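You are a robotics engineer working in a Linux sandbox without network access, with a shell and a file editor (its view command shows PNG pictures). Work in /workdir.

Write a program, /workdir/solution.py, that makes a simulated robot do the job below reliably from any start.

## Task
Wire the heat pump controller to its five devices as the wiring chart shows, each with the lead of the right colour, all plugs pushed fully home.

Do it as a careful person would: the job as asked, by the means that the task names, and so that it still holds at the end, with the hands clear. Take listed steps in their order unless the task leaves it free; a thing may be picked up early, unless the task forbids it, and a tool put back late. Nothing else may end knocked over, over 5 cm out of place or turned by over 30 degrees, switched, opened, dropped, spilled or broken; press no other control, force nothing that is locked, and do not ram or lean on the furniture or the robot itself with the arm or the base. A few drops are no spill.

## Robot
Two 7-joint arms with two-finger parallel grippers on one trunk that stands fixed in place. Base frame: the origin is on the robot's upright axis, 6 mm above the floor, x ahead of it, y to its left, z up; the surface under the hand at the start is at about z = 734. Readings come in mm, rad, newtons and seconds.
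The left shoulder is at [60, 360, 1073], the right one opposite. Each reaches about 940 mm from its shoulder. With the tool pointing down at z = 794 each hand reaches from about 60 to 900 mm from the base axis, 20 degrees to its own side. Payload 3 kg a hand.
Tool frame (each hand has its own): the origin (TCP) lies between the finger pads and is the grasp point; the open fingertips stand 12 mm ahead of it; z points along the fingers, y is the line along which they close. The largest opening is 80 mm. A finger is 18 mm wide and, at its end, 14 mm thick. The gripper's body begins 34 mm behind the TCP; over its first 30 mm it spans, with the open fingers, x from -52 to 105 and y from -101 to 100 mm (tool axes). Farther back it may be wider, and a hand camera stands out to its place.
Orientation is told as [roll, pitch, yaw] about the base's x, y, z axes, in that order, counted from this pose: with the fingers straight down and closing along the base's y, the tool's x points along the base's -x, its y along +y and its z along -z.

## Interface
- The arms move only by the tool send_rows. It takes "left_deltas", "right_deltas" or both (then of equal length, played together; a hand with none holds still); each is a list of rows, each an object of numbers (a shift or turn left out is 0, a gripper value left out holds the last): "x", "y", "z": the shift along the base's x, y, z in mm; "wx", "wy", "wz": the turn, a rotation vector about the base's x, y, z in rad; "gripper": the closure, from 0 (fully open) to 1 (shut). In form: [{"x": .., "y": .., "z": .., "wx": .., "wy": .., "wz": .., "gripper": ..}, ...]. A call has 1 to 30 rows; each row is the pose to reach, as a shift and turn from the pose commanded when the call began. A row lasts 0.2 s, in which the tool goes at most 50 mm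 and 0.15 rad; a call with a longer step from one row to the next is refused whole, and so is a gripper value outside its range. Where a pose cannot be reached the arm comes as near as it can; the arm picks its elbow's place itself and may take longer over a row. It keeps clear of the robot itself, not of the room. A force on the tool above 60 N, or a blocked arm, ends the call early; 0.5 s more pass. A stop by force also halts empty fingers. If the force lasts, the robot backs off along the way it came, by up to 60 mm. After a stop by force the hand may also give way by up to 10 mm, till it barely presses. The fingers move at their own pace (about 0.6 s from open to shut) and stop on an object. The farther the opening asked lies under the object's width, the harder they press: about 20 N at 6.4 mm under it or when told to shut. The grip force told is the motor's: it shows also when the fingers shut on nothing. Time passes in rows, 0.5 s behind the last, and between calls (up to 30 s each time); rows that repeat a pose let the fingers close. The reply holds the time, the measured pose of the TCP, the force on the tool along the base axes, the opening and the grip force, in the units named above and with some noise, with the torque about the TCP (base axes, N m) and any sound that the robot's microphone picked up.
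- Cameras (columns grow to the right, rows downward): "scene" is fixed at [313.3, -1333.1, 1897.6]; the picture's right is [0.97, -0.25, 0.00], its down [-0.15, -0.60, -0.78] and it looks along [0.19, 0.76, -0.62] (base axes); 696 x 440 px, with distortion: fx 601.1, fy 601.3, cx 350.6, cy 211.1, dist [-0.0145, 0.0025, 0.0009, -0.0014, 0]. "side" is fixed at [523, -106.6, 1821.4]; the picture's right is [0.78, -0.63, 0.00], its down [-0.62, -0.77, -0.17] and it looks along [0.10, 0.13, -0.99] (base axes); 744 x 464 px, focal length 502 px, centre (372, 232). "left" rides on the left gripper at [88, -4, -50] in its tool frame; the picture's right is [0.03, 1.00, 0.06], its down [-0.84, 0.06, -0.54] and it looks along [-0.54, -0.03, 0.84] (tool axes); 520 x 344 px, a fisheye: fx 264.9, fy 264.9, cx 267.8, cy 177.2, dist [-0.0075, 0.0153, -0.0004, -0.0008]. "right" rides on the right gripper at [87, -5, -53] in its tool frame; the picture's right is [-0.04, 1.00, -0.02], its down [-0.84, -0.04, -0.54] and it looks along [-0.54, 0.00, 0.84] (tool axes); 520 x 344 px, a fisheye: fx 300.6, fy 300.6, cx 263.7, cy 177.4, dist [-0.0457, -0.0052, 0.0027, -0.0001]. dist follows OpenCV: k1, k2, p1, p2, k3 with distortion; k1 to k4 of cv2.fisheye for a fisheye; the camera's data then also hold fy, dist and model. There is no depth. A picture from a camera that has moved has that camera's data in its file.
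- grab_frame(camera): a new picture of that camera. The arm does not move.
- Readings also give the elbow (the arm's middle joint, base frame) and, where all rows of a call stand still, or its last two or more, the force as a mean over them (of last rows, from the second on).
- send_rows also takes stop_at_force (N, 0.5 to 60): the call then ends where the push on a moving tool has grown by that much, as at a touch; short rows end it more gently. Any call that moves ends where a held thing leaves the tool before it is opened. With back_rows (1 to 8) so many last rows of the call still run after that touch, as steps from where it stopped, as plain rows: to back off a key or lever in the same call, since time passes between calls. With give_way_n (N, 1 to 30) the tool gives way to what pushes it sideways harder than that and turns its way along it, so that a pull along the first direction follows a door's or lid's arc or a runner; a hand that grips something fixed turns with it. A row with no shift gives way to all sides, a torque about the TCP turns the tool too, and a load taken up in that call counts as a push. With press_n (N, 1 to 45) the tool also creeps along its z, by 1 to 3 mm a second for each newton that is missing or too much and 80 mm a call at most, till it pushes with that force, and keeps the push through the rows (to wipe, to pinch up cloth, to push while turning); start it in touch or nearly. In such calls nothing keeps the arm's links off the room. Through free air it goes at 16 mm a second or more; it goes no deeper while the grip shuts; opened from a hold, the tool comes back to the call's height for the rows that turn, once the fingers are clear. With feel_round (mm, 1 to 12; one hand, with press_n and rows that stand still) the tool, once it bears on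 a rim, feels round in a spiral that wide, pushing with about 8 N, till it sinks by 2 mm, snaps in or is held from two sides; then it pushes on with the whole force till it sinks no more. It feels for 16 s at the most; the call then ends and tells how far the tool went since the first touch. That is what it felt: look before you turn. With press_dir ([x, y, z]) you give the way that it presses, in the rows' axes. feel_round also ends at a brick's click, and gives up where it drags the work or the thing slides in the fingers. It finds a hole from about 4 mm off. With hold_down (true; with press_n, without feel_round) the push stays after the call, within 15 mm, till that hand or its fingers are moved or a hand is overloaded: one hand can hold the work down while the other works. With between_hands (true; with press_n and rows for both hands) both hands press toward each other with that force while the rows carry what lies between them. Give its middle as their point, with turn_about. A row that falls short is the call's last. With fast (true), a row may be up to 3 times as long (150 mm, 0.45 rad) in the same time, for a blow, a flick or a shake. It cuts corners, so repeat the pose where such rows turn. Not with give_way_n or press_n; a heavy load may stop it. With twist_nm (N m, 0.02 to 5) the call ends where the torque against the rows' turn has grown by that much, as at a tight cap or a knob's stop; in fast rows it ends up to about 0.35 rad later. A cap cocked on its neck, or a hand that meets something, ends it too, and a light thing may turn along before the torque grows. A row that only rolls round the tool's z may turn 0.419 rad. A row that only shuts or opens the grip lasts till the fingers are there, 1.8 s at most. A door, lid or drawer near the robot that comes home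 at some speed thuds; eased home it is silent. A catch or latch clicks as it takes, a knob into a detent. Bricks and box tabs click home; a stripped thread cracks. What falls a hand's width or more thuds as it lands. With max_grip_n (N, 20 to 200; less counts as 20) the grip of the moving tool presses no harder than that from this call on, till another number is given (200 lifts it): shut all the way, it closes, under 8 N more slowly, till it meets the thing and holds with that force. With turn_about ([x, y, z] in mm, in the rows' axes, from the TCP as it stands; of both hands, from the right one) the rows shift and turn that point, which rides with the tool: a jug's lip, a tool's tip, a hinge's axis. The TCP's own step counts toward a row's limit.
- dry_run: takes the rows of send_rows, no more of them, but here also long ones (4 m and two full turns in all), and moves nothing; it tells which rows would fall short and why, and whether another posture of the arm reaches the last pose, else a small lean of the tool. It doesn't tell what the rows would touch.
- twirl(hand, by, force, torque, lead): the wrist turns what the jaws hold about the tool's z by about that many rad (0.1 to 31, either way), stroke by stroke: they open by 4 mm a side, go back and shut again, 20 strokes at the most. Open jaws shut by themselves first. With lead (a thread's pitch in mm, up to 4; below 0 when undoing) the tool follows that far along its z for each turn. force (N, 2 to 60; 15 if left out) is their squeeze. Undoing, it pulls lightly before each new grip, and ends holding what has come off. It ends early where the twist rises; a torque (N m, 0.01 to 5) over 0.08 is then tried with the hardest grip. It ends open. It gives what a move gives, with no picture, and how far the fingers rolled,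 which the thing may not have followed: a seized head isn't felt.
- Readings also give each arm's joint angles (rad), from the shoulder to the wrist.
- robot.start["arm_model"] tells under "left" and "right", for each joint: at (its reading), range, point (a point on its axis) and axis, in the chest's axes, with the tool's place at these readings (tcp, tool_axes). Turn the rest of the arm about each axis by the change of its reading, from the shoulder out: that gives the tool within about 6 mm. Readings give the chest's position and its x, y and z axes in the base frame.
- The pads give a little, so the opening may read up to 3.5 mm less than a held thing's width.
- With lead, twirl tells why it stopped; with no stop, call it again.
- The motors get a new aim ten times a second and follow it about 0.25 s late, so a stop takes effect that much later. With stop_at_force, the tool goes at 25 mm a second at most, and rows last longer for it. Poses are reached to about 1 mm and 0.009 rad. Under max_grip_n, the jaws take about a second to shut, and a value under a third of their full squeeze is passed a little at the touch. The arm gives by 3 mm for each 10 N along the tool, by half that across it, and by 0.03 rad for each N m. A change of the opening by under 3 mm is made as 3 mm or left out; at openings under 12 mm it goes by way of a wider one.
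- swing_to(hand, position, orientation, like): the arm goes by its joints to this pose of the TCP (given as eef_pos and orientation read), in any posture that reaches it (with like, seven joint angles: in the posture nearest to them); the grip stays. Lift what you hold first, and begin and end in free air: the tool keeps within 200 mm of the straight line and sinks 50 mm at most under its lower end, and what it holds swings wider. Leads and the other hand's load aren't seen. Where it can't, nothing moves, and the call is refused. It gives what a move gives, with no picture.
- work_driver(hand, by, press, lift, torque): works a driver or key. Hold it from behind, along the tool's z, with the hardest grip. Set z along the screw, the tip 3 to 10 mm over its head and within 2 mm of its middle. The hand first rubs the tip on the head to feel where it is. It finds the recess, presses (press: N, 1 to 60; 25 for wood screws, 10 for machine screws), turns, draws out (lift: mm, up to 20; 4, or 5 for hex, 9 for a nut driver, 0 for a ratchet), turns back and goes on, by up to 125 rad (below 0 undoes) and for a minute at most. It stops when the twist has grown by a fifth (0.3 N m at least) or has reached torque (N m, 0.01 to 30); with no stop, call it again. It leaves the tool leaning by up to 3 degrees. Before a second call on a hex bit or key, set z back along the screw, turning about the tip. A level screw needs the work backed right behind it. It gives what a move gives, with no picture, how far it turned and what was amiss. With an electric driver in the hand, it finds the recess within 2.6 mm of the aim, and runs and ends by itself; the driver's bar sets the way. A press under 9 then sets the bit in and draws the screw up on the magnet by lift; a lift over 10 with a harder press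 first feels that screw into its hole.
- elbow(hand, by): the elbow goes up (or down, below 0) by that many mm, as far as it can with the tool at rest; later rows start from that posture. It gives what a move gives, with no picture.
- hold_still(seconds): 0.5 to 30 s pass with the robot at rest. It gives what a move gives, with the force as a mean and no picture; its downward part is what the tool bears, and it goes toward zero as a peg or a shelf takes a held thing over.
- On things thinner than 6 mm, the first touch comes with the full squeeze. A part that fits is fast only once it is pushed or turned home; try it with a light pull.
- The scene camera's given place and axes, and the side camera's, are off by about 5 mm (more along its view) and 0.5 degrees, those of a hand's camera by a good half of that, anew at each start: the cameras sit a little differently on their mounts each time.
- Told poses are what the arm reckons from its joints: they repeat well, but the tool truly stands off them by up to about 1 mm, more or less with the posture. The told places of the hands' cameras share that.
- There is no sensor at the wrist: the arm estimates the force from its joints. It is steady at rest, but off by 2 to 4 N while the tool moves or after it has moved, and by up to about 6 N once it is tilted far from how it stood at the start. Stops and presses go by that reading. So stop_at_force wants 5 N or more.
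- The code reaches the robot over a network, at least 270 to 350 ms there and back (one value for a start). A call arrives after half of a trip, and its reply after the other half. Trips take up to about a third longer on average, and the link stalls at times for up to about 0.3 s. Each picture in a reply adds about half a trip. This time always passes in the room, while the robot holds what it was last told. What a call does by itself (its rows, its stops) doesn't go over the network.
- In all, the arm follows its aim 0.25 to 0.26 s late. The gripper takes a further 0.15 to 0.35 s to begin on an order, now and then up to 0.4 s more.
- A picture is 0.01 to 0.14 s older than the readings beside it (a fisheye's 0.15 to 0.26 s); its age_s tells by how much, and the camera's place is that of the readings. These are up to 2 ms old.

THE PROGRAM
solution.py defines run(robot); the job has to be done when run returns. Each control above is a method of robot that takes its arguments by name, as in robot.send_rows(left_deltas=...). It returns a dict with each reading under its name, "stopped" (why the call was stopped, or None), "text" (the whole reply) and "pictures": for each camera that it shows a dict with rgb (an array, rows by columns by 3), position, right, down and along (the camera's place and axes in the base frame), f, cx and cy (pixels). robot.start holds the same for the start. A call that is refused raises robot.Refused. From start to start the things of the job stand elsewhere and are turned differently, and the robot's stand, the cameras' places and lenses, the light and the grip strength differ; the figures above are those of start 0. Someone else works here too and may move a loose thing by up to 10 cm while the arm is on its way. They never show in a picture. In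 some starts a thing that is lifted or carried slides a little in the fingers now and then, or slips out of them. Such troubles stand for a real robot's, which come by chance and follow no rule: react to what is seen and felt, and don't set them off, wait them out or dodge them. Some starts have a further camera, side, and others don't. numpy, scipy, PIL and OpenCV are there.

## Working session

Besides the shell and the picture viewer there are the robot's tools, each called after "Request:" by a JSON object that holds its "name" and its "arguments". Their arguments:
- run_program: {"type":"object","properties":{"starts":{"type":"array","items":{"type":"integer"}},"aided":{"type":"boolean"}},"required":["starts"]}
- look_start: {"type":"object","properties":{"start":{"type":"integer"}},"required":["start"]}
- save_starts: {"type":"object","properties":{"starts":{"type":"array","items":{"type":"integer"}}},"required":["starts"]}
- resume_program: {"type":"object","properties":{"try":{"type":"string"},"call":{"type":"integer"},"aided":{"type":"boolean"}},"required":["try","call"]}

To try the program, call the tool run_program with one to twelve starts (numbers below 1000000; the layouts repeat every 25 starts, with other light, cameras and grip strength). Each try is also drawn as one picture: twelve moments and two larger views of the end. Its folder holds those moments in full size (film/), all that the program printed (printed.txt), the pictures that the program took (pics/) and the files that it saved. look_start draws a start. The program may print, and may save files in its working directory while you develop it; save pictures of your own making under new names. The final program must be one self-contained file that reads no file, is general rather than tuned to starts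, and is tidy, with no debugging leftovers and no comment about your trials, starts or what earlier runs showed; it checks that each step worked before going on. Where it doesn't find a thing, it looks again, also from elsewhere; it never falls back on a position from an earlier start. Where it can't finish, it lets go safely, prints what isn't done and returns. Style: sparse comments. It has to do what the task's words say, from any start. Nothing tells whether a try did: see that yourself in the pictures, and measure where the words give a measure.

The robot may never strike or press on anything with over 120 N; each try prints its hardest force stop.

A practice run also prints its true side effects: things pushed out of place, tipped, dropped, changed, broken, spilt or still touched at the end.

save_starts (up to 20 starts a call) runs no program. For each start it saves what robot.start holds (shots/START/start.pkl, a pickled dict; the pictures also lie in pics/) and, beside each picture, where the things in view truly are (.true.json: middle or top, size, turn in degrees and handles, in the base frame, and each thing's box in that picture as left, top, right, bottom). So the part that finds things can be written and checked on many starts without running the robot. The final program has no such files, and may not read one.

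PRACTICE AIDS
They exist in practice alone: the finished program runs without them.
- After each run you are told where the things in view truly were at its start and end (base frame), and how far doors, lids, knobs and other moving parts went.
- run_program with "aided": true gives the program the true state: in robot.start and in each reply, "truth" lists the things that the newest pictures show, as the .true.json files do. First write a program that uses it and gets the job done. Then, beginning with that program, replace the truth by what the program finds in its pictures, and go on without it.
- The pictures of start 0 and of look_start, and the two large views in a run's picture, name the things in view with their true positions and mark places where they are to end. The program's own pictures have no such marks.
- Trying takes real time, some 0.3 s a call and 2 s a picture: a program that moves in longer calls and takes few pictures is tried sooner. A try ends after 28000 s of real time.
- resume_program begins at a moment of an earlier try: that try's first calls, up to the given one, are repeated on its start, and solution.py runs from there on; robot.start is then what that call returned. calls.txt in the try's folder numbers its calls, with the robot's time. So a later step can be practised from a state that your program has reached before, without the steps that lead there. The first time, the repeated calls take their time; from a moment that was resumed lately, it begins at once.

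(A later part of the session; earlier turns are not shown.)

```bash
cd /workdir && sed -n 1,560p solution.py
```

```text
import collections
import contextlib
import copy
import functools
import itertools
import re

import cv2
import numpy as np
from scipy import ndimage
from scipy.optimize import least_squares, linear_sum_assignment
from scipy.sparse import coo_matrix
from scipy.sparse.csgraph import connected_components
from scipy.spatial import cKDTree
from scipy.spatial.transform import Rotation

HANDS = ("left", "right")
UP = np.array([0.0, 0.0, 1.0])
TOOL_DOWN = np.diag([-1.0, 1.0, -1.0])


def unit(v):
    v = np.asarray(v, float)
    return v / np.maximum(np.linalg.norm(v, axis=-1, keepdims=True), 1e-12)


def wrap(angle):
    return (angle + np.pi) % (2 * np.pi) - np.pi


def heading(v):
    return float(np.arctan2(v[1], v[0]))


def direction(yaw, rise=0.0):
    return np.array([np.cos(yaw) * np.cos(rise), np.sin(yaw) * np.cos(rise), np.sin(rise)])


def turn(rotvec):
    return Rotation.from_rotvec(rotvec).as_matrix()


def turn_between(start, end):
    return Rotation.from_matrix(end @ start.T).as_rotvec()


def tool_axes(roll, pitch, yaw):
    return Rotation.from_euler("xyz", np.transpose([roll, pitch, yaw])).as_matrix() @ TOOL_DOWN


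class View:
    """One picture with its camera model."""

    def __init__(self, picture):
        self.rgb = np.ascontiguousarray(picture["rgb"], dtype=np.uint8)
        self.height, self.width = self.rgb.shape[:2]
        self.pos = np.array(picture["position"], float)
        u, _, vt = np.linalg.svd(np.array([picture[k] for k in ("right", "down", "along")], float).T)
        self.axes = u @ vt
        self.focal = np.array([picture["f"], picture.get("fy", picture["f"])], float)
        self.centre = np.array([picture["cx"], picture["cy"]], float)
        self.fisheye = picture.get("model") == "fisheye"
        self.dist = np.array(picture.get("dist", np.zeros(5)), float)
        self.hand = self.tcp = self.tool = self.opening = self.rings = self.layers = None

    def remounted(self, mount):
        """The view with its camera shifted (mm, tool axes) and turned (mrad) on the hand."""
        view = copy.copy(self)
        view.pos, view.axes = self.pos + self.tool @ mount[:3], self.axes @ turn(mount[3:] / 1000)
        return view

    def _bend(self, theta):
        k, t2 = self.dist, theta * theta
        return theta * (1 + t2 * (k[0] + t2 * (k[1] + t2 * (k[2] + t2 * k[3]))))

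    def project(self, points):
        c = (np.asarray(points, float) - self.pos) @ self.axes
        if self.fisheye:
            r = np.maximum(np.hypot(c[..., 0], c[..., 1]), 1e-9)
            xy = c[..., :2] * (self._bend(np.minimum(np.arctan2(r, c[..., 2]), 1.5)) / r)[..., None]
        else:
            xy = c[..., :2] / np.maximum(c[..., 2:], 1e-3)
            r2 = np.minimum((xy ** 2).sum(-1, keepdims=True), 2.0)
            xy = xy * (1 + r2 * (self.dist[0] + r2 * self.dist[1]))
        return xy * self.focal + self.centre

    def rays(self, pixels):
        xy = (np.asarray(pixels, float) - self.centre) / self.focal
        r = np.maximum(np.linalg.norm(xy, axis=-1, keepdims=True), 1e-9)
        if self.fisheye:
            theta = r.copy()
            for _ in range(8):
                theta += r - self._bend(theta)
            c = np.concatenate([xy / r * np.sin(theta), np.cos(theta)], -1)
        else:
            xy = xy / (1 + r ** 2 * (self.dist[0] + r ** 2 * self.dist[1]))
            c = unit(np.concatenate([xy, np.ones_like(r)], -1))
        return c @ self.axes.T

    def on_plane(self, pixels, point, normal=UP):
        d = self.rays(pixels)
        return self.pos + d * (((np.asarray(point) - self.pos) @ normal) / (d @ normal))[..., None]

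    def sample(self, points, image=None):
        px = self.project(points).astype(np.float32)
        image = self.rgb if image is None else image
        return cv2.remap(image, px[..., 0], px[..., 1], cv2.INTER_LINEAR)


def grid(origin, right, down, xs, ys):
    return origin + np.asarray(xs)[None, :, None] * right + np.asarray(ys)[:, None, None] * down


def meet(origins, rays):
    """The point nearest to all rays."""
    across = np.eye(3) - rays[:, :, None] * rays[:, None, :]
    return np.linalg.solve(across.sum(0), np.einsum("nij,nj->i", across, origins))


# ---------------------------------------------------------------- jacks

RING_OUTER, RING_INNER = 9.2, 4.6
PORT_PITCH = 48.0
JACK_HEIGHT = 43.7


def face_axes(yaw):
    """Inward normal and rightward axis of an upright face."""
    return direction(yaw), direction(yaw - np.pi / 2)


def ring_score(patch):
    """How much each pixel of a 1 mm grid looks like the middle of a gold ring with a dark core."""
    p = np.log(patch.astype(np.float32) + 12)
    light = cv2.GaussianBlur((p[..., 0] + p[..., 1]) / 2, (0, 0), 0.7)
    gold = light - cv2.GaussianBlur(p[..., 2], (0, 0), 0.7)
    inner, outer = [], []
    for a in np.arange(8) * np.pi / 4:
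        on, off = ((round(r * np.sin(a)), round(r * np.cos(a))) for r in (7.0, 12.0))
        inner.append(np.roll(light, on, (0, 1)) - light)
        outer.append(np.roll(gold, on, (0, 1)) - np.roll(gold, off, (0, 1)))
    inner, outer = np.sort(inner, 0)[1], np.sort(outer, 0)[1]
    return np.sqrt(np.clip(inner / 0.5, 0, 1) * np.clip(outer / 0.25, 0, 1))


def fit_ring(view, point, yaw, reach=6):
    """The ring near a point, in one picture: its middle pixel, or None."""
    normal, right = face_axes(yaw)
    sight = unit(point - view.pos)
    if sight @ normal < 0.3:
        return None
    span = np.arange(-reach - 14.0, reach + 15.0)
    score = ring_score(view.sample(grid(point, right, UP, span, span)))[14:-14, 14:-14]
    score = cv2.GaussianBlur(score, (0, 0), 0.8)
    j, i = np.unravel_index(score.argmax(), score.shape)
    if score[j, i] < 0.2:
        return None
    middle = point + (i - reach) * right + (j - reach) * UP
    corners = view.project(grid(middle, right, UP, [-12, 12], [-12, 12])).reshape(-1, 2)
    low, high = np.floor(corners.min(0)).astype(int), np.ceil(corners.max(0)).astype(int) + 1
    if low.min() < 0 or high[0] > view.width or high[1] > view.height:
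        return None
    pixels = np.stack(np.meshgrid(np.arange(low[0] - 3, high[0] + 3), np.arange(low[1] - 3, high[1] + 3)), -1)
    flat = (view.on_plane(pixels, middle, normal) - middle) @ np.stack([right, UP], 1)
    used = np.linalg.norm(flat, axis=-1)[3:-3, 3:-3] < 12.0
    seen = view.rgb[low[1]:high[1], low[0]:high[0]][used].astype(float)
    soft = 0.3 * np.linalg.norm(middle - view.pos) / view.focal[0]
    if len(seen) < 60:
        return None

    def misfit(q):
        r = np.linalg.norm(flat - q[:2], axis=-1)
        discs = [cv2.GaussianBlur(np.tanh((size * q[2] - r) / (2 * soft)), (7, 7), 0.6)[3:-3, 3:-3][used]
                 for size in (RING_OUTER, RING_INNER, 0.55 * RING_INNER)]
        basis = np.stack(discs + [np.ones(len(seen))], 1)
        return (seen - basis @ np.linalg.lstsq(basis, seen, rcond=None)[0]).ravel()

    fit = least_squares(misfit, [0, 0, 1.0], bounds=([-3, -3, 0.7], [3, 3, 1.3]), x_scale=[1, 1, 0.1], max_nfev=15)
    quality = 1 - (fit.fun ** 2).sum() / ((seen - seen.mean(0)) ** 2).sum()
    if quality < 0.82 or abs(fit.x[2] - 1) > 0.2:
        return None
    return view.project(middle + fit.x[0] * right + fit.x[1] * UP)


def spot_rings(view):
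    """Rings in one picture, as points whose distance is only a guess from their size."""
    spots = []
    for depth in 90 * 1.2 ** np.arange(10):
        ys = np.arange(-1.0, 1.0, 1 / (200 + depth)) * (200 + depth)
        zs = np.arange(700.0, 880.0) - view.pos[2]
        points = grid(view.pos + [depth, 0, 0], direction(np.pi / 2), UP, ys, zs)
        score = cv2.GaussianBlur(ring_score(view.sample(points)), (0, 0), 1.2)
        peaks = (score > 0.3) & (score == cv2.dilate(score, np.ones((15, 15))))
        spots += [(score[j, i], points[j, i]) for j, i in np.argwhere(peaks)]
    found = []
    for _, point in sorted(spots, key=lambda spot: -spot[0])[:80]:
        if all(unit(point - view.pos) @ unit(other - view.pos) < np.cos(0.02) for other in found):
            pixel = fit_ring(view, point, 0.0, 2)
            if pixel is not None:
                found.append(view.on_plane(pixel, point, direction(0)))
    return found


def find_jacks(views):
    """Rings on which several pictures agree and that stand in one row, from left to right."""
    spots = [(k, view.pos, point) for k, view in enumerate(views) for point in view.rings]
    if len(spots) < 4:
        return np.zeros((0, 3))
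    owner, origins, guesses = map(np.array, zip(*spots))
    rays, ranges = unit(guesses - origins), np.linalg.norm(guesses - origins, axis=1)
    offers = []
    for pair in map(list, itertools.combinations(range(len(spots)), 2)):
        if rays[pair[0]] @ rays[pair[1]] < np.cos(0.25) and np.linalg.norm(np.subtract(*guesses[pair])) < 120:
            point = meet(origins[pair], rays[pair])
            miss = np.linalg.norm(np.cross(point - origins, rays), axis=1)
            agree = (miss < 8) & (abs(np.linalg.norm(point - origins, axis=1) / ranges - 1) < 0.25)
            offers.append((len(set(owner[agree])) - miss[agree].sum() / 16, agree))
    taken, points = np.zeros(len(spots), bool), []
    for _, agree in sorted(offers, key=lambda offer: -offer[0]):
        if len(set(owner[agree])) >= 2 and not (agree & taken).any():
            taken |= agree
            point = meet(origins[agree], rays[agree])
            if all(np.linalg.norm(point - other) > 25 for other in points):
                points.append(point)
    points, best = np.reshape(points, (-1, 3)), np.zeros((0, 3))
    for a, b in itertools.combinations(points, 2):
        line = points[np.linalg.norm(np.cross(points - a, unit(b - a)), axis=1) < 15]
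        best = line if len(line) > len(best) else best
    return best[np.argsort(-best[:, 1])]


def row_yaw(jacks):
    return -float(np.arctan(np.polyfit(jacks[:, 1], jacks[:, 0], 1)[0]))


def calibrate(views, jacks):
    """Adjusts the jacks and the mounts of both hand cameras until all pictures agree."""
    yaw = row_yaw(jacks)
    sights = []
    for view in views:
        pixels = {j: fit_ring(view, jack, yaw, 8) for j, jack in enumerate(jacks)}
        seen = [j for j in pixels if pixels[j] is not None]
        if seen:
            sights.append((view, seen, np.array([pixels[j] for j in seen])))

    def misfit(q):
        mounts, points = dict(zip(HANDS, q[:12].reshape(2, 6))), q[12:].reshape(-1, 3)
        parts = [(view.remounted(mounts[view.hand]).project(points[seen]) - pixels).ravel() / 0.4
                 for view, seen, pixels in sights]
        return np.concatenate(parts + [q[:12] / np.tile([3, 3, 3, 6, 6, 6], 2), (points - jacks).ravel() / 30])

    q = least_squares(misfit, np.r_[np.zeros(12), jacks.ravel()], loss="soft_l1").x
    counts = np.bincount([j for _, seen, _ in sights for j in seen], minlength=len(jacks))
    return dict(zip(HANDS, q[:12].reshape(2, 6))), q[12:].reshape(-1, 3)[counts >= 3]


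class Row:
    """The line of jacks: the controller's ports and the devices beside it."""

    def __init__(self, jacks):
        self.jacks = jacks
        self.yaw = row_yaw(jacks)
        self.normal, self.right = face_axes(self.yaw)
        spans = np.linalg.norm(jacks[4:] - jacks[:-4], axis=1)
        first = int(spans.argmin())
        self.ports = list(range(first, first + 5))
        self.devices = [j for j in range(len(jacks)) if j not in self.ports]
        self.scale = float(np.clip(spans[first] / 4 / PORT_PITCH, 0.9, 1.1))
        self.table = float(jacks[:, 2].mean() - JACK_HEIGHT * self.scale)
        self.depth = None

    @property
    def origin(self):
        return np.r_[self.jacks[self.ports[2], :2], self.table]

    def point(self, gap, side, height):
        """A point so far in front of the faces, to the left of the middle port and above the table."""
        return self.origin - gap * self.normal - side * self.right + height * UP

    def gap(self, points):
        return (self.origin - points) @ self.normal

    def side(self, points):
        return (self.origin - points) @ self.right

    def blocks(self):
        """The controller, the devices and what may stand beside them, as (side, half width, height, gap)."""
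        blocks = [(0.0, 132, 92, 1), (700, 300, 250, -15), (-700, 300, 250, -15)]
        for middle in self.side(self.jacks[self.devices]):
            blocks += [(middle, 32, 78, 1), (middle, 38, 140, -28)]
        return np.array(blocks) * [1, self.scale, self.scale, 1]

    def corners(self):
        return np.array([self.point(front, middle + sign * half, top - below)
                         for middle, half, top, front in self.blocks() for sign in (1, -1) for below in (0, 25)])

    def clearance(self, points):
        """How far the points are from the blocks; below 0 inside them."""
        gap, side, height = self.gap(points), self.side(points), points[..., 2] - self.table
        return np.min([np.maximum(np.maximum(gap - front, abs(side - middle) - half), height - top)
                       for middle, half, top, front in self.blocks()], 0)


# ---------------------------------------------------------------- chart

INK_HUES = {"red": 0, "yellow": 48, "green": 135, "blue": 220}


def label_pictures(views, row, middle, half_width, half_height):
    """A label on a face, seen straight on at 2 px a mm, from the pictures that show it largest."""
    xs, ys = (np.arange(-size, size, 0.5) * row.scale for size in (half_width, half_height))
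    points, patches = grid(middle, row.right, -UP, xs, ys), []
    for view in views:
        corners = view.project(points[[0, 0, -1, -1], [0, -1, -1, 0]]).astype(np.float32)
        if (corners > 0).all() and (corners < [view.width, 0.66 * view.height]).all():
            patches.append((cv2.contourArea(corners), view.sample(points).astype(np.float32).max(-1)))
    return [patch for _, patch in sorted(patches, key=lambda patch: -patch[0])[:3]]


def lettering(strip):
    """The white letters of a dark box, as dark letters with a narrow margin."""
    grey = strip.mean(-1)
    ground, ink = np.percentile(grey, [20, 97])
    rows, columns = np.nonzero(grey > (ground + ink) / 2 - 1e-3)
    letters = grey[rows.min():rows.max() + 1, columns.min():columns.max() + 1]
    return -np.pad(letters, len(letters) // 8, constant_values=ground)


def likeness(letters, patches):
    scores = [0.0, 0.0]
    for patch in patches:
        best = 0.0
        for height, stretch in itertools.product(range(14, len(patch) - 3), (0.97, 1.03)):
            width = round(height * stretch * letters.shape[1] / letters.shape[0])
            if max(width, height) > 0.35 * patch.shape[1] and width < patch.shape[1]:
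                template = cv2.resize(letters, (width, height), interpolation=cv2.INTER_AREA)
                best = max(best, cv2.matchTemplate(patch, template, cv2.TM_CCOEFF_NORMED).max())
        scores.append(best)
    return np.mean(sorted(scores)[-2:])


def line_colour(strip):
    profile = np.median(strip, 1) / np.percentile(strip, 85, axis=(0, 1))
    ink = profile[np.argmax(np.ptp(profile, axis=1))]
    if np.ptp(ink) < 0.12:
        return "white"
    hue = cv2.cvtColor(np.float32([[ink]]), cv2.COLOR_RGB2HSV)[0, 0, 0]
    return min(INK_HUES, key=lambda name: abs(wrap(np.radians(hue - INK_HUES[name]))))


def chart_lines(view, row):
    """Each line of the chart in one picture: its digit, the colour of its lead and its device name."""
    tops, digit, line, name = 6 + 35 * np.arange(5), (8, 45), (45, 226), (226, 352)
    layout = np.ones((178, 359), np.float32)
    for top, (left, right) in itertools.product(tops, (digit, name)):
        layout[top:top + 29, left:right] = 0
        layout[top + 5:top + 24, left + 11:right - 11] = 0.4
    xs, ys = np.arange(-330, 330, 0.5), np.arange(-180, 180, 0.5)
    rgb = view.sample(grid(row.point(-150, 0, 200), row.right, -direction(row.yaw, 1.14), xs, ys)).astype(np.float32)
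    grey = cv2.blur(rgb.mean(-1), (3, 3))[::2, ::2].copy()
    matches = []
    for size in 1.03 ** np.arange(-8, 9):
        _, score, _, corner = cv2.minMaxLoc(cv2.matchTemplate(
            grey, cv2.resize(layout, None, fx=size, fy=size), cv2.TM_CCOEFF_NORMED))
        matches.append((score, size, corner))
    _, size, (x, y) = max(matches)
    try:
        score, warp = cv2.findTransformECC(layout, grey, np.float32([[size, 0, x], [0, size, y], [0, 0, 1]]),
                                           cv2.MOTION_HOMOGRAPHY, (3, 60, 1e-5), None, 7)
    except cv2.error:
        return []
    if score < 0.5:
        return []
    double = np.diag([2.0, 2.0, 1.0])
    flat = cv2.warpPerspective(rgb, double @ np.linalg.inv(double @ warp), (2 * 359, 2 * 178))

    def cell(top, span):
        return flat[2 * top + 6:2 * top + 53, 2 * span[0] + 7:2 * span[1] - 7]

    return [(lettering(cell(top, digit)), line_colour(cell(top, line)), lettering(cell(top, name))) for top in tops]


def read_chart(views, row):
    """The port and the device's jack for each colour, or None where the chart cannot be read."""
    labels = ([label_pictures(views, row, row.jacks[j] + 27 * row.scale * UP, 13, 13) for j in row.ports],
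              [label_pictures(views, row, row.jacks[j] + 21.5 * row.scale * UP, 28, 10) for j in row.devices])
    readings = []
    for view in sorted(views, key=lambda view: -view.axes[2, 2])[:2]:
        lines = chart_lines(view, row)
        if len({colour for _, colour, _ in lines}) == 5:
            digits, colours, names = zip(*lines)
            tables = [np.array([[likeness(letters, label) for label in shown] for letters in written])
                      for written, shown in zip((digits, names), labels)]
            ports, devices = (linear_sum_assignment(-table)[1] for table in tables)
            score = min(tables[0][range(5), ports].mean(), tables[1][range(5), devices].mean())
            readings.append((score, {colour: (row.ports[port], row.devices[device])
                                     for colour, port, device in zip(colours, ports, devices)}))
    score, wiring = max(readings, key=lambda reading: reading[0], default=(0, None))
    return wiring if score > 0.62 else None


# ---------------------------------------------------------------- leads

COLOURS = ("red", "green", "blue", "yellow", "white")
TINTS = {"red": (1, -1, 0), "green": (-1, 1, 0), "blue": (-1, 0, 1), "yellow": (0.5, 0.5, -1), "white": (0.3, 0.3, 0.4)}
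DARK, BARE, ANY_LEAD, SHOWN = range(5, 9)


def ramp(value, low, high):
    return np.clip((value - low) / (high - low), 0, 1)


def beside_hand(view):
    """The pixels that the gripper does not hide."""
    mask = np.zeros((view.height, view.width), np.uint8)
    mask[1:-1, 1:-1] = 1
    half = view.opening / 2
    for sign in (1, -1):
        for ys, zs in (((half - 1, half + 16), (-8, 13)), ((half - 1, half + 30), (-34, -4))):
            corners = np.array(list(itertools.product((-11, 11), sign * np.array(ys), zs))) @ view.tool.T + view.tcp
            cv2.fillConvexPoly(mask, cv2.convexHull(np.int32(view.project(corners))), 0)
    rim = view.project(np.array([[22, y, -32] for y in range(-100, 101, 20)]) @ view.tool.T + view.tcp)
    cv2.fillPoly(mask, [np.int32(np.r_[rim, rim[[-1, 0]] + [0, view.height]])], 0)
    return mask * (cv2.erode(cv2.blur(view.rgb.max(-1), (9, 9)), np.ones((15, 15))) > 5)


def classify(view, row):
    """Gives the view layers, 0 to 1, for each colour of lead, for black and for bare table."""
    shown = beside_hand(view)
    spots = grid(row.origin, row.right, -row.normal, np.arange(-500, 500, 8), np.arange(20, 250, 8))
    on_table = view.sample(spots)[view.sample(spots, shown) > 0]
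    table = np.median(on_table if len(on_table) > 40 else view.rgb[shown > 0], 0)
    smooth = cv2.GaussianBlur(np.float32(view.rgb), (0, 0), 0.6)
    r, g, b = np.log((smooth + 8) / np.float32(table + 8)).transpose(2, 0, 1)
    warm, cold = r - g, b - g
    leads = [ramp(warm + 0.35 * cold, 0.42, 0.85),
             ramp(np.minimum(-warm, -cold), 0.07, 0.35),
             ramp(cold - 0.3 * warm, 0.14, 0.42),
             ramp(-cold, 0.35, 0.8) * ramp(warm, 0, 0.15) * ramp(-cold - warm, -0.1, 0.1) * ramp(r, -0.2, 0.1),
             ramp(r, 0.25, 0.55) * ramp(b, -0.12, 0.08) * ramp(warm, 0.04, 0.12) * ramp(warm, 0.65, 0.5)]
    bare = ramp(np.hypot(warm, cold), 0.2, 0.08) * ramp(g, 0.55, 0.3)
    dark = ramp(np.maximum(np.maximum(r - 0.3, g), b), -0.3, -0.75) * (1 - np.max(leads, 0)) * (1 - 0.6 * bare)
    view.layers = np.float32(np.stack(leads + [dark, bare, np.max(leads, 0), shown]) * shown)
    return view


def trace_colour(views, row, colour):
    """Points along the middle of everything thin that has this colour, and how thick it is there."""
    layer = COLOURS.index(colour)
    heights = np.arange(-29.0, 135.0, 1.5)
    votes = []
    for view in views:
        hit = cv2.dilate(0.7 * view.layers[layer] + 0.3 * view.layers[ANY_LEAD], np.ones((3, 3)))
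        votes.append((cv2.GaussianBlur(hit, (0, 0), 1.6) - 0.3) * view.layers[SHOWN])
    cloud = [np.zeros((0, 5))]
    for source, view in enumerate(views):
        depth = cv2.distanceTransform(np.uint8(view.layers[layer] > 0.4), cv2.DIST_L2, 5)
        smooth = cv2.GaussianBlur(depth, (0, 0), 1.0)
        crests = sum((smooth > np.roll(smooth, (j, i), (0, 1))) & (smooth >= np.roll(smooth, (-j, -i), (0, 1)))
                     for j, i in ((0, 1), (1, 0), (1, 1), (1, -1)))
        pixels = np.argwhere((crests >= 2) & (depth > 0))[:, ::-1]
        pixels = pixels[view.rays(pixels)[:, 2] < -0.45]
        if not len(pixels):
            continue
        rays = view.rays(pixels)
        ranges = (row.table + heights - view.pos[2]) / rays[:, 2:]
        points = view.pos + ranges[..., None] * rays[:, None]
        support = sum(other.sample(points, vote) for other, vote in zip(views, votes) if other is not view)
        support *= (heights > 0) | (row.gap(points) > row.depth)
        best = np.arange(len(rays)), np.argmax(support - 0.002 * abs(heights), axis=1)
        radii = (depth[pixels[:, 1], pixels[:, 0]] - 0.5) * ranges[best] / view.focal[0]
        kept = (support[best] > 0.5) & (radii < 16) & (row.clearance(points[best]) > 2) & (row.gap(points[best]) > -60)
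        cloud.append(np.c_[points[best], radii, np.full(len(rays), source)][kept])
    cloud = np.concatenate(cloud)
    cloud = cloud[cKDTree(cloud[:, :3]).query_ball_point(cloud[:, :3], 4.0, return_length=True) >= 5]
    cloud = cloud[credible(cloud[:, :3], cloud[:, 4].astype(int), row)]
    return cloud[:, :3], cloud[:, 3]


def credible(points, sources, row):
    """Which points belong to a long strand that rests on the table, hangs from a jack or shows in three views."""
    pairs = cKDTree(points).query_pairs(12.0, output_type="ndarray")
    count, strands = connected_components(coo_matrix((np.ones(len(pairs)), pairs.T), (len(points),) * 2), False)
    borne = (abs(points[:, 2] - row.table - 7) < 9) | (cKDTree(row.jacks - 50 * row.normal).query(points)[0] < 12)
    real = np.zeros(len(points), bool)
    for strand in strands == np.arange(count)[:, None]:
        witnesses = (np.bincount(sources[strand & (row.gap(points) > 15)]) >= 20).sum()
        real[strand] = (borne[strand].any() or witnesses >= 3) and np.linalg.norm(np.ptp(points[strand], axis=0)) > 40
    return borne | (cKDTree(points[real]).query(points)[0] < 30)


def thinned(points, spacing):
    """One mean point for each occupied cell."""
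    cell = np.unique(np.floor(points / spacing), axis=0, return_inverse=True)[1].ravel()
    return np.stack([np.bincount(cell, column) for column in points.T], 1) / np.bincount(cell)[:, None]


class Plug:
    """A plug: the middle of its coloured body, and the way that its pin points."""

    def __init__(self, colour, centre, axis, score=1.0):
        self.colour, self.centre, self.axis, self.score = colour, centre, axis, score
        self.rise = float(np.arcsin(axis[2])) if abs(axis[2]) > 0.1 else 0.0

    def spine(self, start=-18.0, end=27.0):
        return self.centre + np.linspace(start, end, 10)[:, None] * self.axis

    def distance(self, points):
        offset = points - self.centre
        return np.linalg.norm(offset - np.clip(offset @ self.axis, -18, 27)[..., None] * self.axis, axis=-1)


def plug_marks():
    """Spots on and round a plug (along, across, toward the eye) and what colour, black and table count there."""
    marks = [(s, u, np.sqrt(49 - u * u), 1.0, -0.3, -0.3) for s in (-8, 0, 8.5) for u in (-5.5, 0, 5.5)]
    marks += [(s, 0, r, -1.0, 2.0, -0.5) for s, r in ((-13, 4), (-15, 3.6), (-17, 3.3))]
    marks += [(s, 0, 2, 0.7, 0, -0.3) for s in (-23, -27)]
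    marks += [(s, u, np.sqrt(59 - u * u), -0.6, 0, -0.6) for s in (13.5, 18) for u in (-5.5, 0, 5.5)]
    marks += [(s, 0, 1.7, 0, 0, -0.6) for s in (23, 27)]
    marks += [(s, sign * u, 0, -0.35, -0.15, 0.15) for sign in (1, -1)
              for s, u in ((-25, 6), (-17, 7), (-6, 9.5), (6, 9.5), (16, 10.5), (26, 6))]
    return np.array(marks)


PLUG_MARKS = plug_marks()


def plug_scores(views, row, colour, centres, axes):
    """How well the pictures show a plug in each of these places; about 1 at best."""
    spots, weights = PLUG_MARKS[:, :3, None] * row.scale, PLUG_MARKS[:, 3:].copy()
    if colour == "white":
        weights[PLUG_MARKS[:, 0] > 11, 0] *= 0.2
    total, count = 0.0, 0.1 * len(views)
    for view in views:
        sight = view.pos - centres
        across = np.cross(axes, unit(sight))
        clarity = (across ** 2).sum(-1) * np.minimum(300 / np.linalg.norm(sight, axis=-1), 1.5) ** 2
        across = unit(across)
        points = centres[:, None] + sum(spots[:, k] * way[:, None]
                                        for k, way in enumerate((axes, across, np.cross(across, axes))))
        seen = view.sample(points, np.dstack(view.layers[[COLOURS.index(colour), DARK, BARE, SHOWN]]))
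        total = total + clarity * (seen[..., :3] * weights).sum((1, 2))
        count = count + clarity * seen[..., 3].mean(1)
    return total / count / 14


def search(rate, guess, spreads):
    """The parameters round a guess that are rated best, and their rating."""
    random = np.random.default_rng(0)
    mean, scatter = np.asarray(guess, float), np.diag(spreads) ** 2
    for _ in range(9):
        trials = random.multivariate_normal(mean, scatter, 160, method="cholesky")
        ratings = rate(trials)
        best = trials[np.argsort(-ratings)[:20]]
        scatter = 0.2 * scatter + 0.8 * (best - mean).T @ (best - mean) / len(best)
        mean = best.mean(0)
    return mean, float(ratings.max())


def refine_plug(views, row, plug):
```

Request:
{"name": "run_program", "arguments": {"starts": [196,197,198,199,200,201,202,203,204,205,206,207]}}

```text
start 196: the program ran to its end; ended at 1718 s after 703 calls; force stops 0; side effects: none; picture: runs/038_start196/film.png
truly, at the start (base frame, mm): green lead middle [568.0, 411.0, 743.0]; green plug middle [547.0, 269.0, 748.0], turned 176.0 degrees; green plug middle [602.0, 292.0, 748.0], turned 167.0 degrees; red lead middle [732.0, 277.0, 743.0]; red plug middle [677.0, 173.0, 748.0], turned -175.0 degrees; red plug middle [736.0, 125.0, 748.0], turned -177.0 degrees; yellow lead middle [572.0, 155.0, 744.0]; yellow plug middle [623.0, 44.0, 748.0], turned 172.0 degrees; yellow plug middle [576.0, 19.0, 748.0], turned -150.0 degrees; blue lead middle [691.0, -137.0, 743.0]; blue plug middle [709.0, -3.0, 748.0], turned -17.0 degrees; blue plug middle [751.0, -16.0, 748.0], turned -17.0 degrees; white lead middle [706.0, -230.0, 744.0]; white plug middle [701.0, -95.0, 748.0], turned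 0.0 degrees; white plug middle [759.0, -111.0, 748.0], turned -45.0 degrees
truly, at the end (base frame, mm): green lead middle [705.0, 9.0, 772.0]; green plug middle [773.0, 145.0, 783.0], turned -89.0 degrees; green plug middle [774.0, -176.0, 783.0], turned -135.0 degrees; red lead middle [661.0, 218.0, 767.0]; red plug middle [773.0, 303.0, 782.0], turned -90.0 degrees; red plug middle [773.0, 192.0, 783.0], turned 90.0 degrees; yellow lead middle [694.0, -109.0, 772.0]; yellow plug middle [773.0, 51.0, 783.0], turned -89.0 degrees; yellow plug middle [774.0, -266.0, 783.0], turned -91.0 degrees; blue lead middle [681.0, 251.0, 766.0]; blue plug middle [773.0, 99.0, 783.0], turned 90.0 degrees; blue plug middle [772.0, 413.0, 783.0], turned -90.0 degrees; white lead middle [646.0, -58.0, 756.0]; white plug middle [774.0, 5.0, 783.0], turned -90.0 degrees; white plug middle [774.0, -92.0, 783.0], turned -90.0 degrees; spray can middle [821.0, 595.0, 841.0], turned 109.0 degrees
All ten plugs are home.

start 197: the program ran to its end; ended at 1246 s after 502 calls; force stops 0; side effects: none; picture: runs/038_start197/film.png
truly, at the start (base frame, mm): green lead middle [717.0, 367.0, 739.0]; green plug middle [608.0, 277.0, 742.0], turned 128.0 degrees; green plug middle [605.0, 330.0, 743.0], turned 92.0 degrees; red lead middle [700.0, 169.0, 740.0]; red plug middle [696.0, 122.0, 742.0], turned 143.0 degrees; red plug middle [713.0, 16.0, 742.0], turned 165.0 degrees; yellow lead middle [517.0, 62.0, 734.0]; yellow plug middle [568.0, -102.0, 742.0], turned -157.0 degrees; yellow plug middle [603.0, 12.0, 742.0], turned -154.0 degrees; blue lead middle [691.0, -209.0, 738.0]; blue plug middle [716.0, -51.0, 742.0], turned 16.0 degrees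; blue plug middle [746.0, -150.0, 742.0], turned 4.0 degrees; white lead middle [603.0, -298.0, 738.0]; white plug middle [515.0, -207.0, 742.0], turned 13.0 degrees; white plug middle [606.0, -145.0, 742.0], turned -3.0 degrees; poe oil bottle middle [951.0, -299.0, 845.0], turned 78.0 degrees
truly, at the end (base frame, mm): green lead middle [688.0, -101.0, 775.0]; green plug middle [733.0, -241.0, 778.0], turned -93.0 degrees; green plug middle [757.0, 81.0, 778.0], turned -94.0 degrees; red lead middle [640.0, 176.0, 750.0]; red plug middle [760.0, 128.0, 778.0], turned -94.0 degrees; red plug middle [768.0, 238.0, 778.0], turned -94.0 degrees; yellow lead middle [635.0, -162.0, 758.0]; yellow plug middle [727.0, -330.0, 778.0], turned -95.0 degrees; yellow plug middle [750.0, -14.0, 779.0], turned -94.0 degrees; blue lead middle [676.0, 198.0, 764.0]; blue plug middle [753.0, 34.0, 778.0], turned -95.0 degrees; blue plug middle [776.0, 348.0, 778.0], turned -94.0 degrees; white lead middle [614.0, -106.0, 751.0]; white plug middle [746.0, -61.0, 778.0], turned -94.0 degrees; white plug middle [739.0, -156.0, 778.0], turned -94.0 degrees; leak-finder spray middle [849.0, -477.0, 829.0], turned -66.0 degrees
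All ten plugs are home.

start 198: the program ran to its end; ended at 1399 s after 570 calls; force stops 0; side effects: none; picture: runs/038_start198/film.png
truly, at the start (base frame, mm): green lead middle [523.0, 304.0, 741.0]; green plug middle [560.0, 171.0, 748.0], turned -130.0 degrees; green plug middle [630.0, 214.0, 749.0], turned -154.0 degrees; red lead middle [640.0, 161.0, 745.0]; red plug middle [684.0, 33.0, 749.0], turned -149.0 degrees; red plug middle [727.0, 53.0, 749.0], turned -147.0 degrees; yellow lead middle [669.0, 116.0, 745.0]; yellow plug middle [585.0, 9.0, 748.0], turned 153.0 degrees; yellow plug middle [623.0, -12.0, 748.0], turned 151.0 degrees; blue lead middle [700.0, -239.0, 744.0]; blue plug middle [658.0, -117.0, 748.0], turned 0.0 degrees; blue plug middle [683.0, -101.0, 748.0], turned 9.0 degrees; white lead middle [582.0, -365.0, 744.0]; white plug middle [562.0, -228.0, 748.0], turned 15.0 degrees; white plug middle [603.0, -236.0, 748.0], turned 6.0 degrees
truly, at the end (base frame, mm): green lead middle [658.0, -97.0, 766.0]; green plug middle [762.0, -257.0, 785.0], turned -89.0 degrees; green plug middle [755.0, 66.0, 785.0], turned -88.0 degrees; red lead middle [667.0, 121.0, 767.0]; red plug middle [751.0, 223.0, 784.0], turned -90.0 degrees; red plug middle [754.0, 114.0, 785.0], turned -73.0 degrees; yellow lead middle [677.0, -198.0, 772.0]; yellow plug middle [757.0, -32.0, 785.0], turned -87.0 degrees; yellow plug middle [764.0, -348.0, 785.0], turned -89.0 degrees; blue lead middle [686.0, 137.0, 772.0]; blue plug middle [756.0, 17.0, 784.0], turned -90.0 degrees; blue plug middle [749.0, 332.0, 785.0], turned -88.0 degrees; white lead middle [685.0, -49.0, 777.0]; white plug middle [760.0, -172.0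, 785.0], turned -90.0 degrees; white plug middle [758.0, -79.0, 785.0], turned -90.0 degrees
All ten plugs are home.

start 199: the program ran to its end; ended at 1611 s after 632 calls; force stops 0; side effects: none; picture: runs/038_start199/film.png
truly, at the start (base frame, mm): green lead middle [553.0, 388.0, 744.0]; green plug middle [567.0, 249.0, 748.0], turned -165.0 degrees; green plug middle [590.0, 265.0, 748.0], turned -173.0 degrees; red lead middle [682.0, 208.0, 744.0]; red plug middle [686.0, 91.0, 748.0], turned -152.0 degrees; red plug middle [730.0, 69.0, 748.0], turned -173.0 degrees; yellow lead middle [527.0, 155.0, 743.0]; yellow plug middle [636.0, 84.0, 748.0], turned -136.0 degrees; yellow plug middle [611.0, 54.0, 748.0], turned -128.0 degrees; blue lead middle [691.0, -226.0, 744.0]; blue plug middle [643.0, -99.0, 748.0], turned -2.0 degrees; blue plug middle [762.0, -92.0, 748.0], turned -23.0 degrees; white lead middle [616.0, -255.0, 744.0]; white plug middle [573.0, -117.0, 748.0], turned 14.0 degrees; white plug middle [596.0, -138.0, 748.0], turned 30.0 degrees
truly, at the end (base frame, mm): green lead middle [656.0, -52.0, 765.0]; green plug middle [747.0, 115.0, 783.0], turned -86.0 degrees; green plug middle [764.0, -206.0, 783.0], turned 93.0 degrees; red lead middle [621.0, 212.0, 757.0]; red plug middle [739.0, 273.0, 783.0], turned -86.0 degrees; red plug middle [744.0, 162.0, 783.0], turned -87.0 degrees; yellow lead middle [707.0, -101.0, 791.0]; yellow plug middle [752.0, 22.0, 782.0], turned -121.0 degrees; yellow plug middle [768.0, -296.0, 783.0], turned 92.0 degrees; blue lead middle [689.0, 177.0, 803.0]; blue plug middle [749.0, 68.0, 784.0], turned -86.0 degrees; blue plug middle [733.0, 382.0, 783.0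], turned 96.0 degrees; white lead middle [657.0, -35.0, 772.0]; white plug middle [759.0, -121.0, 783.0], turned 84.0 degrees; white plug middle [754.0, -26.0, 783.0], turned 92.0 degrees
All ten plugs are home.

start 200: the program ran to its end; ended at 959 s after 399 calls; force stops 0; side effects: none; picture: runs/038_start200/film.png
truly, at the start (base frame, mm): green lead middle [531.0, 241.0, 736.0]; green plug middle [584.0, 104.0, 741.0], turned -140.0 degrees; green plug middle [580.0, 142.0, 741.0], turned 174.0 degrees; red lead middle [662.0, 198.0, 737.0]; red plug middle [710.0, 63.0, 741.0], turned -144.0 degrees; red plug middle [757.0, 108.0, 741.0], turned -136.0 degrees; yellow lead middle [643.0, -6.0, 737.0]; yellow plug middle [580.0, -120.0, 741.0], turned 157.0 degrees; yellow plug middle [627.0, -148.0, 741.0], turned 161.0 degrees; blue lead middle [717.0, -281.0, 738.0]; blue plug middle [777.0, -146.0, 741.0], turned -16.0 degrees; blue plug middle [797.0, -193.0, 741.0], turned -27.0 degrees; white lead middle [681.0, -369.0, 737.0]; white plug middle [604.0, -264.0, 741.0], turned 9.0 degrees; white plug middle [701.0, -220.0, 742.0], turned 2.0 degrees
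truly, at the end (base frame, mm): green lead middle [696.0, -121.0, 766.0]; green plug middle [770.0, 46.0, 777.0], turned -83.0 degrees; green plug middle [805.0, -275.0, 777.0], turned -84.0 degrees; red lead middle [639.0, 125.0, 754.0]; red plug middle [753.0, 203.0, 777.0], turned -84.0 degrees; red plug middle [765.0, 94.0, 777.0], turned -84.0 degrees; yellow lead middle [695.0, -220.0, 754.0]; yellow plug middle [814.0, -364.0, 777.0], turned -84.0 degrees; yellow plug middle [780.0, -49.0, 777.0], turned -83.0 degrees; blue lead middle [708.0, 164.0, 775.0]; blue plug middle [775.0, -1.0, 777.0], turned -86.0 degrees; blue plug middle [742.0, 312.0, 777.0], turned 96.0 degrees; white lead middle [665.0, -168.0, 751.0]; white plug middle [785.0, -96.0, 777.0], turned -84.0 degrees; white plug middle [795.0, -190.0, 777.0], turned -84.0 degrees
All ten plugs are home.

start 201: the program ran to its end; ended at 909 s after 383 calls; force stops 0; side effects: none; picture: runs/038_start201/film.png
truly, at the start (base frame, mm): green lead middle [543.0, 405.0, 744.0]; green plug middle [550.0, 269.0, 748.0], turned -166.0 degrees; green plug middle [563.0, 276.0, 748.0], turned -166.0 degrees; red lead middle [630.0, 222.0, 744.0]; red plug middle [630.0, 86.0, 748.0], turned -170.0 degrees; red plug middle [674.0, 93.0, 748.0], turned -170.0 degrees; yellow lead middle [568.0, 70.0, 744.0]; yellow plug middle [540.0, -61.0, 748.0], turned -177.0 degrees; yellow plug middle [601.0, -67.0, 748.0], turned -168.0 degrees; blue lead middle [686.0, -136.0, 744.0]; blue plug middle [649.0, -5.0, 748.0], turned 7.0 degrees; blue plug middle [693.0, 0.0, 748.0], turned 7.0 degrees; white lead middle [590.0, -273.0, 744.0]; white plug middle [587.0, -128.0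, 748.0], turned 3.0 degrees; white plug middle [622.0, -158.0, 748.0], turned 16.0 degrees
truly, at the end (base frame, mm): green lead middle [646.0, -32.0, 766.0]; green plug middle [757.0, -183.0, 785.0], turned -86.0 degrees; green plug middle [735.0, 140.0, 785.0], turned -85.0 degrees; red lead middle [606.0, 234.0, 762.0]; red plug middle [731.0, 189.0, 785.0], turned -87.0 degrees; red plug middle [724.0, 296.0, 785.0], turned -86.0 degrees; yellow lead middle [656.0, -122.0, 763.0]; yellow plug middle [763.0, -272.0, 785.0], turned -87.0 degrees; yellow plug middle [741.0, 43.0, 785.0], turned -86.0 degrees; blue lead middle [637.0, 241.0, 769.0]; blue plug middle [738.0, 91.0, 785.0], turned -86.0 degrees; blue plug middle [716.0, 406.0, 785.0], turned -86.0 degrees; white lead middle [632.0, -100.0, 759.0]; white plug middle [745.0, -6.0, 785.0], turned -85.0 degrees; white plug middle [751.0, -98.0, 785.0], turned -86.0 degrees
All ten plugs are home.

start 202: the program ran to its end; ended at 1785 s after 731 calls; force stops 0; side effects: none; picture: runs/038_start202/film.png
truly, at the start (base frame, mm): green lead middle [652.0, 210.0, 746.0]; green plug middle [585.0, 92.0, 750.0], turned 158.0 degrees; green plug middle [653.0, 71.0, 750.0], turned 180.0 degrees; red lead middle [661.0, 0.0, 746.0]; red plug middle [660.0, -133.0, 750.0], turned 166.0 degrees; red plug middle [731.0, -105.0, 750.0], turned -124.0 degrees; yellow lead middle [613.0, -56.0, 746.0]; yellow plug middle [597.0, -187.0, 750.0], turned -176.0 degrees; yellow plug middle [614.0, -180.0, 750.0], turned 171.0 degrees; blue lead middle [709.0, -342.0, 746.0]; blue plug middle [689.0, -234.0, 750.0], turned -29.0 degrees; blue plug middle [710.0, -195.0, 750.0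], turned 25.0 degrees; white lead middle [600.0, -512.0, 746.0]; white plug middle [544.0, -384.0, 750.0], turned 16.0 degrees; white plug middle [619.0, -376.0, 750.0], turned 13.0 degrees
truly, at the end (base frame, mm): green lead middle [694.0, -260.0, 772.0]; green plug middle [756.0, -428.0, 785.0], turned -94.0 degrees; green plug middle [787.0, -108.0, 785.0], turned -95.0 degrees; red lead middle [668.0, 7.0, 763.0]; red plug middle [791.0, -62.0, 785.0], turned -95.0 degrees; red plug middle [802.0, 50.0, 785.0], turned -95.0 degrees; yellow lead middle [662.0, -350.0, 766.0]; yellow plug middle [747.0, -517.0, 785.0], turned -97.0 degrees; yellow plug middle [778.0, -201.0, 785.0], turned -95.0 degrees; blue lead middle [720.0, 13.0, 775.0]; blue plug middle [782.0, -154.0, 785.0], turned -97.0 degrees; blue plug middle [813.0, 159.0, 786.0], turned -96.0 degrees; white lead middle [650.0, -274.0, 762.0]; white plug middle [764.0, -343.0, 785.0], turned -96.0 degrees; white plug middle [773.0, -247.0, 785.0], turned -95.0 degrees
All ten plugs are home.

start 203: the program ran to its end; ended at 1339 s after 543 calls; force stops 0; side effects: none; picture: runs/038_start203/film.png
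truly, at the start (base frame, mm): green lead middle [601.0, 308.0, 735.0]; green plug middle [622.0, 171.0, 740.0], turned -152.0 degrees; green plug middle [696.0, 205.0, 740.0], turned -136.0 degrees; red lead middle [755.0, 162.0, 735.0]; red plug middle [705.0, 45.0, 740.0], turned -177.0 degrees; red plug middle [736.0, 22.0, 740.0], turned 164.0 degrees; yellow lead middle [668.0, -78.0, 739.0]; yellow plug middle [690.0, -185.0, 740.0], turned 165.0 degrees; yellow plug middle [732.0, -196.0, 740.0], turned 165.0 degrees; blue lead middle [642.0, -164.0, 736.0]; blue plug middle [668.0, -30.0, 740.0], turned -20.0 degrees; blue plug middle [709.0, -45.0, 740.0], turned -20.0 degrees; white lead middle [579.0, -291.0, 735.0]; white plug middle [585.0, -154.0, 740.0], turned -12.0 degrees; white plug middle [628.0, -163.0, 740.0], turned -12.0 degrees
truly, at the end (base frame, mm): green lead middle [731.0, -79.0, 773.0]; green plug middle [777.0, 67.0, 776.0], turned -95.0 degrees; green plug middle [744.0, -255.0, 777.0], turned -96.0 degrees; red lead middle [670.0, 183.0, 750.0]; red plug middle [782.0, 117.0, 777.0], turned -97.0 degrees; red plug middle [793.0, 222.0, 777.0], turned -95.0 degrees; yellow lead middle [669.0, -194.0, 771.0]; yellow plug middle [734.0, -345.0, 777.0], turned 84.0 degrees; yellow plug middle [767.0, -30.0, 776.0], turned 84.0 degrees; blue lead middle [687.0, 181.0, 758.0]; blue plug middle [804.0, 331.0, 776.0], turned -58.0 degrees; blue plug middle [772.0, 19.0, 777.0], turned -96.0 degrees; white lead middle [626.0, -110.0, 752.0]; white plug middle [762.0, -79.0, 776.0], turned -96.0 degrees; white plug middle [752.0, -171.0, 776.0], turned -96.0 degrees
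All ten plugs are home.

start 204: the program ran to its end; ended at 985 s after 405 calls; force stops 0; side effects: none; picture: runs/038_start204/film.png
truly, at the start (base frame, mm): green lead middle [574.0, 324.0, 746.0]; green plug middle [583.0, 187.0, 750.0], turned -165.0 degrees; green plug middle [621.0, 200.0, 750.0], turned -173.0 degrees; red lead middle [752.0, 121.0, 746.0]; red plug middle [696.0, 10.0, 750.0], turned 156.0 degrees; red plug middle [727.0, -2.0, 751.0], turned 101.0 degrees; yellow lead middle [646.0, 3.0, 746.0]; yellow plug middle [582.0, -108.0, 750.0], turned 132.0 degrees; yellow plug middle [663.0, -138.0, 750.0], turned 173.0 degrees; blue lead middle [724.0, -270.0, 746.0]; blue plug middle [685.0, -150.0, 750.0], turned 0.0 degrees; blue plug middle [735.0, -125.0, 750.0], turned 6.0 degrees; white lead middle [629.0, -392.0, 747.0]; white plug middle [612.0, -268.0, 750.0], turned 23.0 degrees; white plug middle [642.0, -257.0, 751.0], turned -12.0 degrees
truly, at the end (base frame, mm): green lead middle [702.0, -121.0, 785.0]; green plug middle [782.0, 47.0, 786.0], turned -88.0 degrees; green plug middle [788.0, -274.0, 786.0], turned -129.0 degrees; red lead middle [658.0, 160.0, 763.0]; red plug middle [781.0, 94.0, 786.0], turned -89.0 degrees; red plug middle [779.0, 206.0, 786.0], turned 91.0 degrees; yellow lead middle [696.0, -208.0, 775.0]; yellow plug middle [790.0, -364.0, 786.0], turned -89.0 degrees; yellow plug middle [784.0, -46.0, 786.0], turned 91.0 degrees; blue lead middle [694.0, 153.0, 773.0]; blue plug middle [783.0, 1.0, 786.0], turned -90.0 degrees; blue plug middle [777.0, 315.0, 785.0], turned -87.0 degrees; white lead middle [660.0, -163.0, 760.0]; white plug middle [785.0, -92.0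, 786.0], turned -88.0 degrees; white plug middle [787.0, -189.0, 786.0], turned -89.0 degrees
All ten plugs are home.

start 205: the program ran to its end; ended at 903 s after 365 calls; force stops 0; side effects: none; picture: runs/038_start205/film.png
truly, at the start (base frame, mm): green lead middle [682.0, 318.0, 743.0]; green plug middle [627.0, 223.0, 748.0], turned 175.0 degrees; green plug middle [574.0, 226.0, 748.0], turned 145.0 degrees; red lead middle [703.0, 131.0, 743.0]; red plug middle [703.0, -17.0, 748.0], turned 152.0 degrees; red plug middle [699.0, 40.0, 748.0], turned 140.0 degrees; yellow lead middle [560.0, 40.0, 743.0]; yellow plug middle [573.0, -100.0, 748.0], turned 180.0 degrees; yellow plug middle [653.0, -60.0, 748.0], turned -135.0 degrees; blue lead middle [756.0, -229.0, 743.0]; blue plug middle [717.0, -145.0, 748.0], turned 11.0 degrees; blue plug middle [722.0, -64.0, 748.0], turned 25.0 degrees; white lead middle [718.0, -402.0, 743.0]; white plug middle [640.0, -291.0, 748.0], turned 63.0 degrees; white plug middle [693.0, -279.0, 748.0], turned -4.0 degrees
truly, at the end (base frame, mm): green lead middle [684.0, -104.0, 764.0]; green plug middle [788.0, -262.0, 785.0], turned 92.0 degrees; green plug middle [774.0, 61.0, 785.0], turned -87.0 degrees; red lead middle [647.0, 146.0, 770.0]; red plug middle [772.0, 111.0, 785.0], turned -88.0 degrees; red plug middle [767.0, 217.0, 784.0], turned 93.0 degrees; yellow lead middle [682.0, -200.0, 762.0]; yellow plug middle [792.0, -352.0, 785.0], turned -88.0 degrees; yellow plug middle [779.0, -37.0, 785.0], turned -87.0 degrees; blue lead middle [688.0, 163.0, 770.0]; blue plug middle [776.0, 13.0, 785.0], turned -89.0 degrees; blue plug middle [763.0, 327.0, 785.0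], turned -87.0 degrees; white lead middle [663.0, -141.0, 756.0]; white plug middle [785.0, -178.0, 785.0], turned -88.0 degrees; white plug middle [781.0, -86.0, 784.0], turned -87.0 degrees
All ten plugs are home.

start 206: the program ran to its end; ended at 1218 s after 496 calls; force stops 0; side effects: none; picture: runs/038_start206/film.png
truly, at the start (base frame, mm): green lead middle [660.0, 253.0, 746.0]; green plug middle [550.0, 188.0, 750.0], turned 132.0 degrees; green plug middle [589.0, 123.0, 750.0], turned 134.0 degrees; red lead middle [719.0, 113.0, 746.0]; red plug middle [654.0, -9.0, 750.0], turned 159.0 degrees; red plug middle [717.0, -24.0, 750.0], turned 173.0 degrees; yellow lead middle [559.0, 25.0, 746.0]; yellow plug middle [605.0, -103.0, 750.0], turned -151.0 degrees; yellow plug middle [643.0, -82.0, 750.0], turned -151.0 degrees; blue lead middle [705.0, -299.0, 746.0]; blue plug middle [743.0, -164.0, 750.0], turned -30.0 degrees; blue plug middle [761.0, -187.0, 750.0], turned -35.0 degrees; white lead middle [691.0, -344.0, 747.0]; white plug middle [573.0, -303.0, 750.0], turned 33.0 degrees; white plug middle [623.0, -201.0, 750.0], turned 47.0 degrees; spray can middle [951.0, 251.0, 843.0], turned 67.0 degrees
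truly, at the end (base frame, mm): green lead middle [685.0, -197.0, 774.0]; green plug middle [759.0, -32.0, 787.0], turned -87.0 degrees; green plug middle [764.0, -355.0, 786.0], turned -90.0 degrees; red lead middle [634.0, 68.0, 763.0]; red plug middle [757.0, 125.0, 786.0], turned -89.0 degrees; red plug middle [758.0, 16.0, 786.0], turned -90.0 degrees; yellow lead middle [677.0, -262.0, 783.0]; yellow plug middle [766.0, -445.0, 786.0], turned -88.0 degrees; yellow plug middle [761.0, -128.0, 787.0], turned -90.0 degrees; blue lead middle [696.0, 38.0, 802.0]; blue plug middle [760.0, -81.0, 786.0], turned -87.0 degrees; blue plug middle [755.0, 235.0, 787.0], turned -88.0 degrees; white lead middle [638.0, -228.0, 760.0]; white plug middle [763.0, -270.0, 786.0], turned -90.0 degrees; white plug middle [762.0, -176.0, 786.0], turned -89.0 degrees
All ten plugs are home.

start 207: the program ran to its end; ended at 2022 s after 855 calls; force stops 0; side effects: none; picture: runs/038_start207/film.png
truly, at the start (base frame, mm): green lead middle [654.0, 320.0, 733.0]; green plug middle [589.0, 221.0, 737.0], turned 172.0 degrees; green plug middle [623.0, 178.0, 737.0], turned -175.0 degrees; red lead middle [724.0, 202.0, 733.0]; red plug middle [635.0, 78.0, 737.0], turned 148.0 degrees; red plug middle [746.0, 79.0, 737.0], turned 135.0 degrees; yellow lead middle [562.0, 39.0, 732.0]; yellow plug middle [567.0, -98.0, 737.0], turned -168.0 degrees; yellow plug middle [636.0, -76.0, 737.0], turned -138.0 degrees; blue lead middle [733.0, -145.0, 733.0]; blue plug middle [681.0, -22.0, 737.0], turned 25.0 degrees; blue plug middle [735.0, -8.0, 737.0], turned 26.0 degrees; white lead middle [538.0, -407.0, 731.0]; white plug middle [543.0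, -259.0, 737.0], turned -20.0 degrees; white plug middle [599.0, -302.0, 737.0], turned 8.0 degrees
truly, at the end (base frame, mm): green lead middle [667.0, -126.0, 754.0]; green plug middle [759.0, -294.0, 774.0], turned -94.0 degrees; green plug middle [776.0, 28.0, 774.0], turned -92.0 degrees; red lead middle [659.0, 135.0, 749.0]; red plug middle [784.0, 184.0, 773.0], turned -91.0 degrees; red plug middle [778.0, 78.0, 773.0], turned -94.0 degrees; yellow lead middle [658.0, -222.0, 751.0]; yellow plug middle [754.0, -384.0, 774.0], turned -93.0 degrees; yellow plug middle [771.0, -69.0, 774.0], turned -93.0 degrees; blue lead middle [736.0, 148.0, 770.0]; blue plug middle [773.0, -19.0, 773.0], turned -96.0 degrees; blue plug middle [790.0, 295.0, 773.0], turned 78.0 degrees; white lead middle [643.0, -156.0, 749.0]; white plug middle [763.0, -210.0, 774.0], turned -93.0 degrees; white plug middle [768.0, -117.0, 774.0], turned -93.0 degrees
All ten plugs are home.
```

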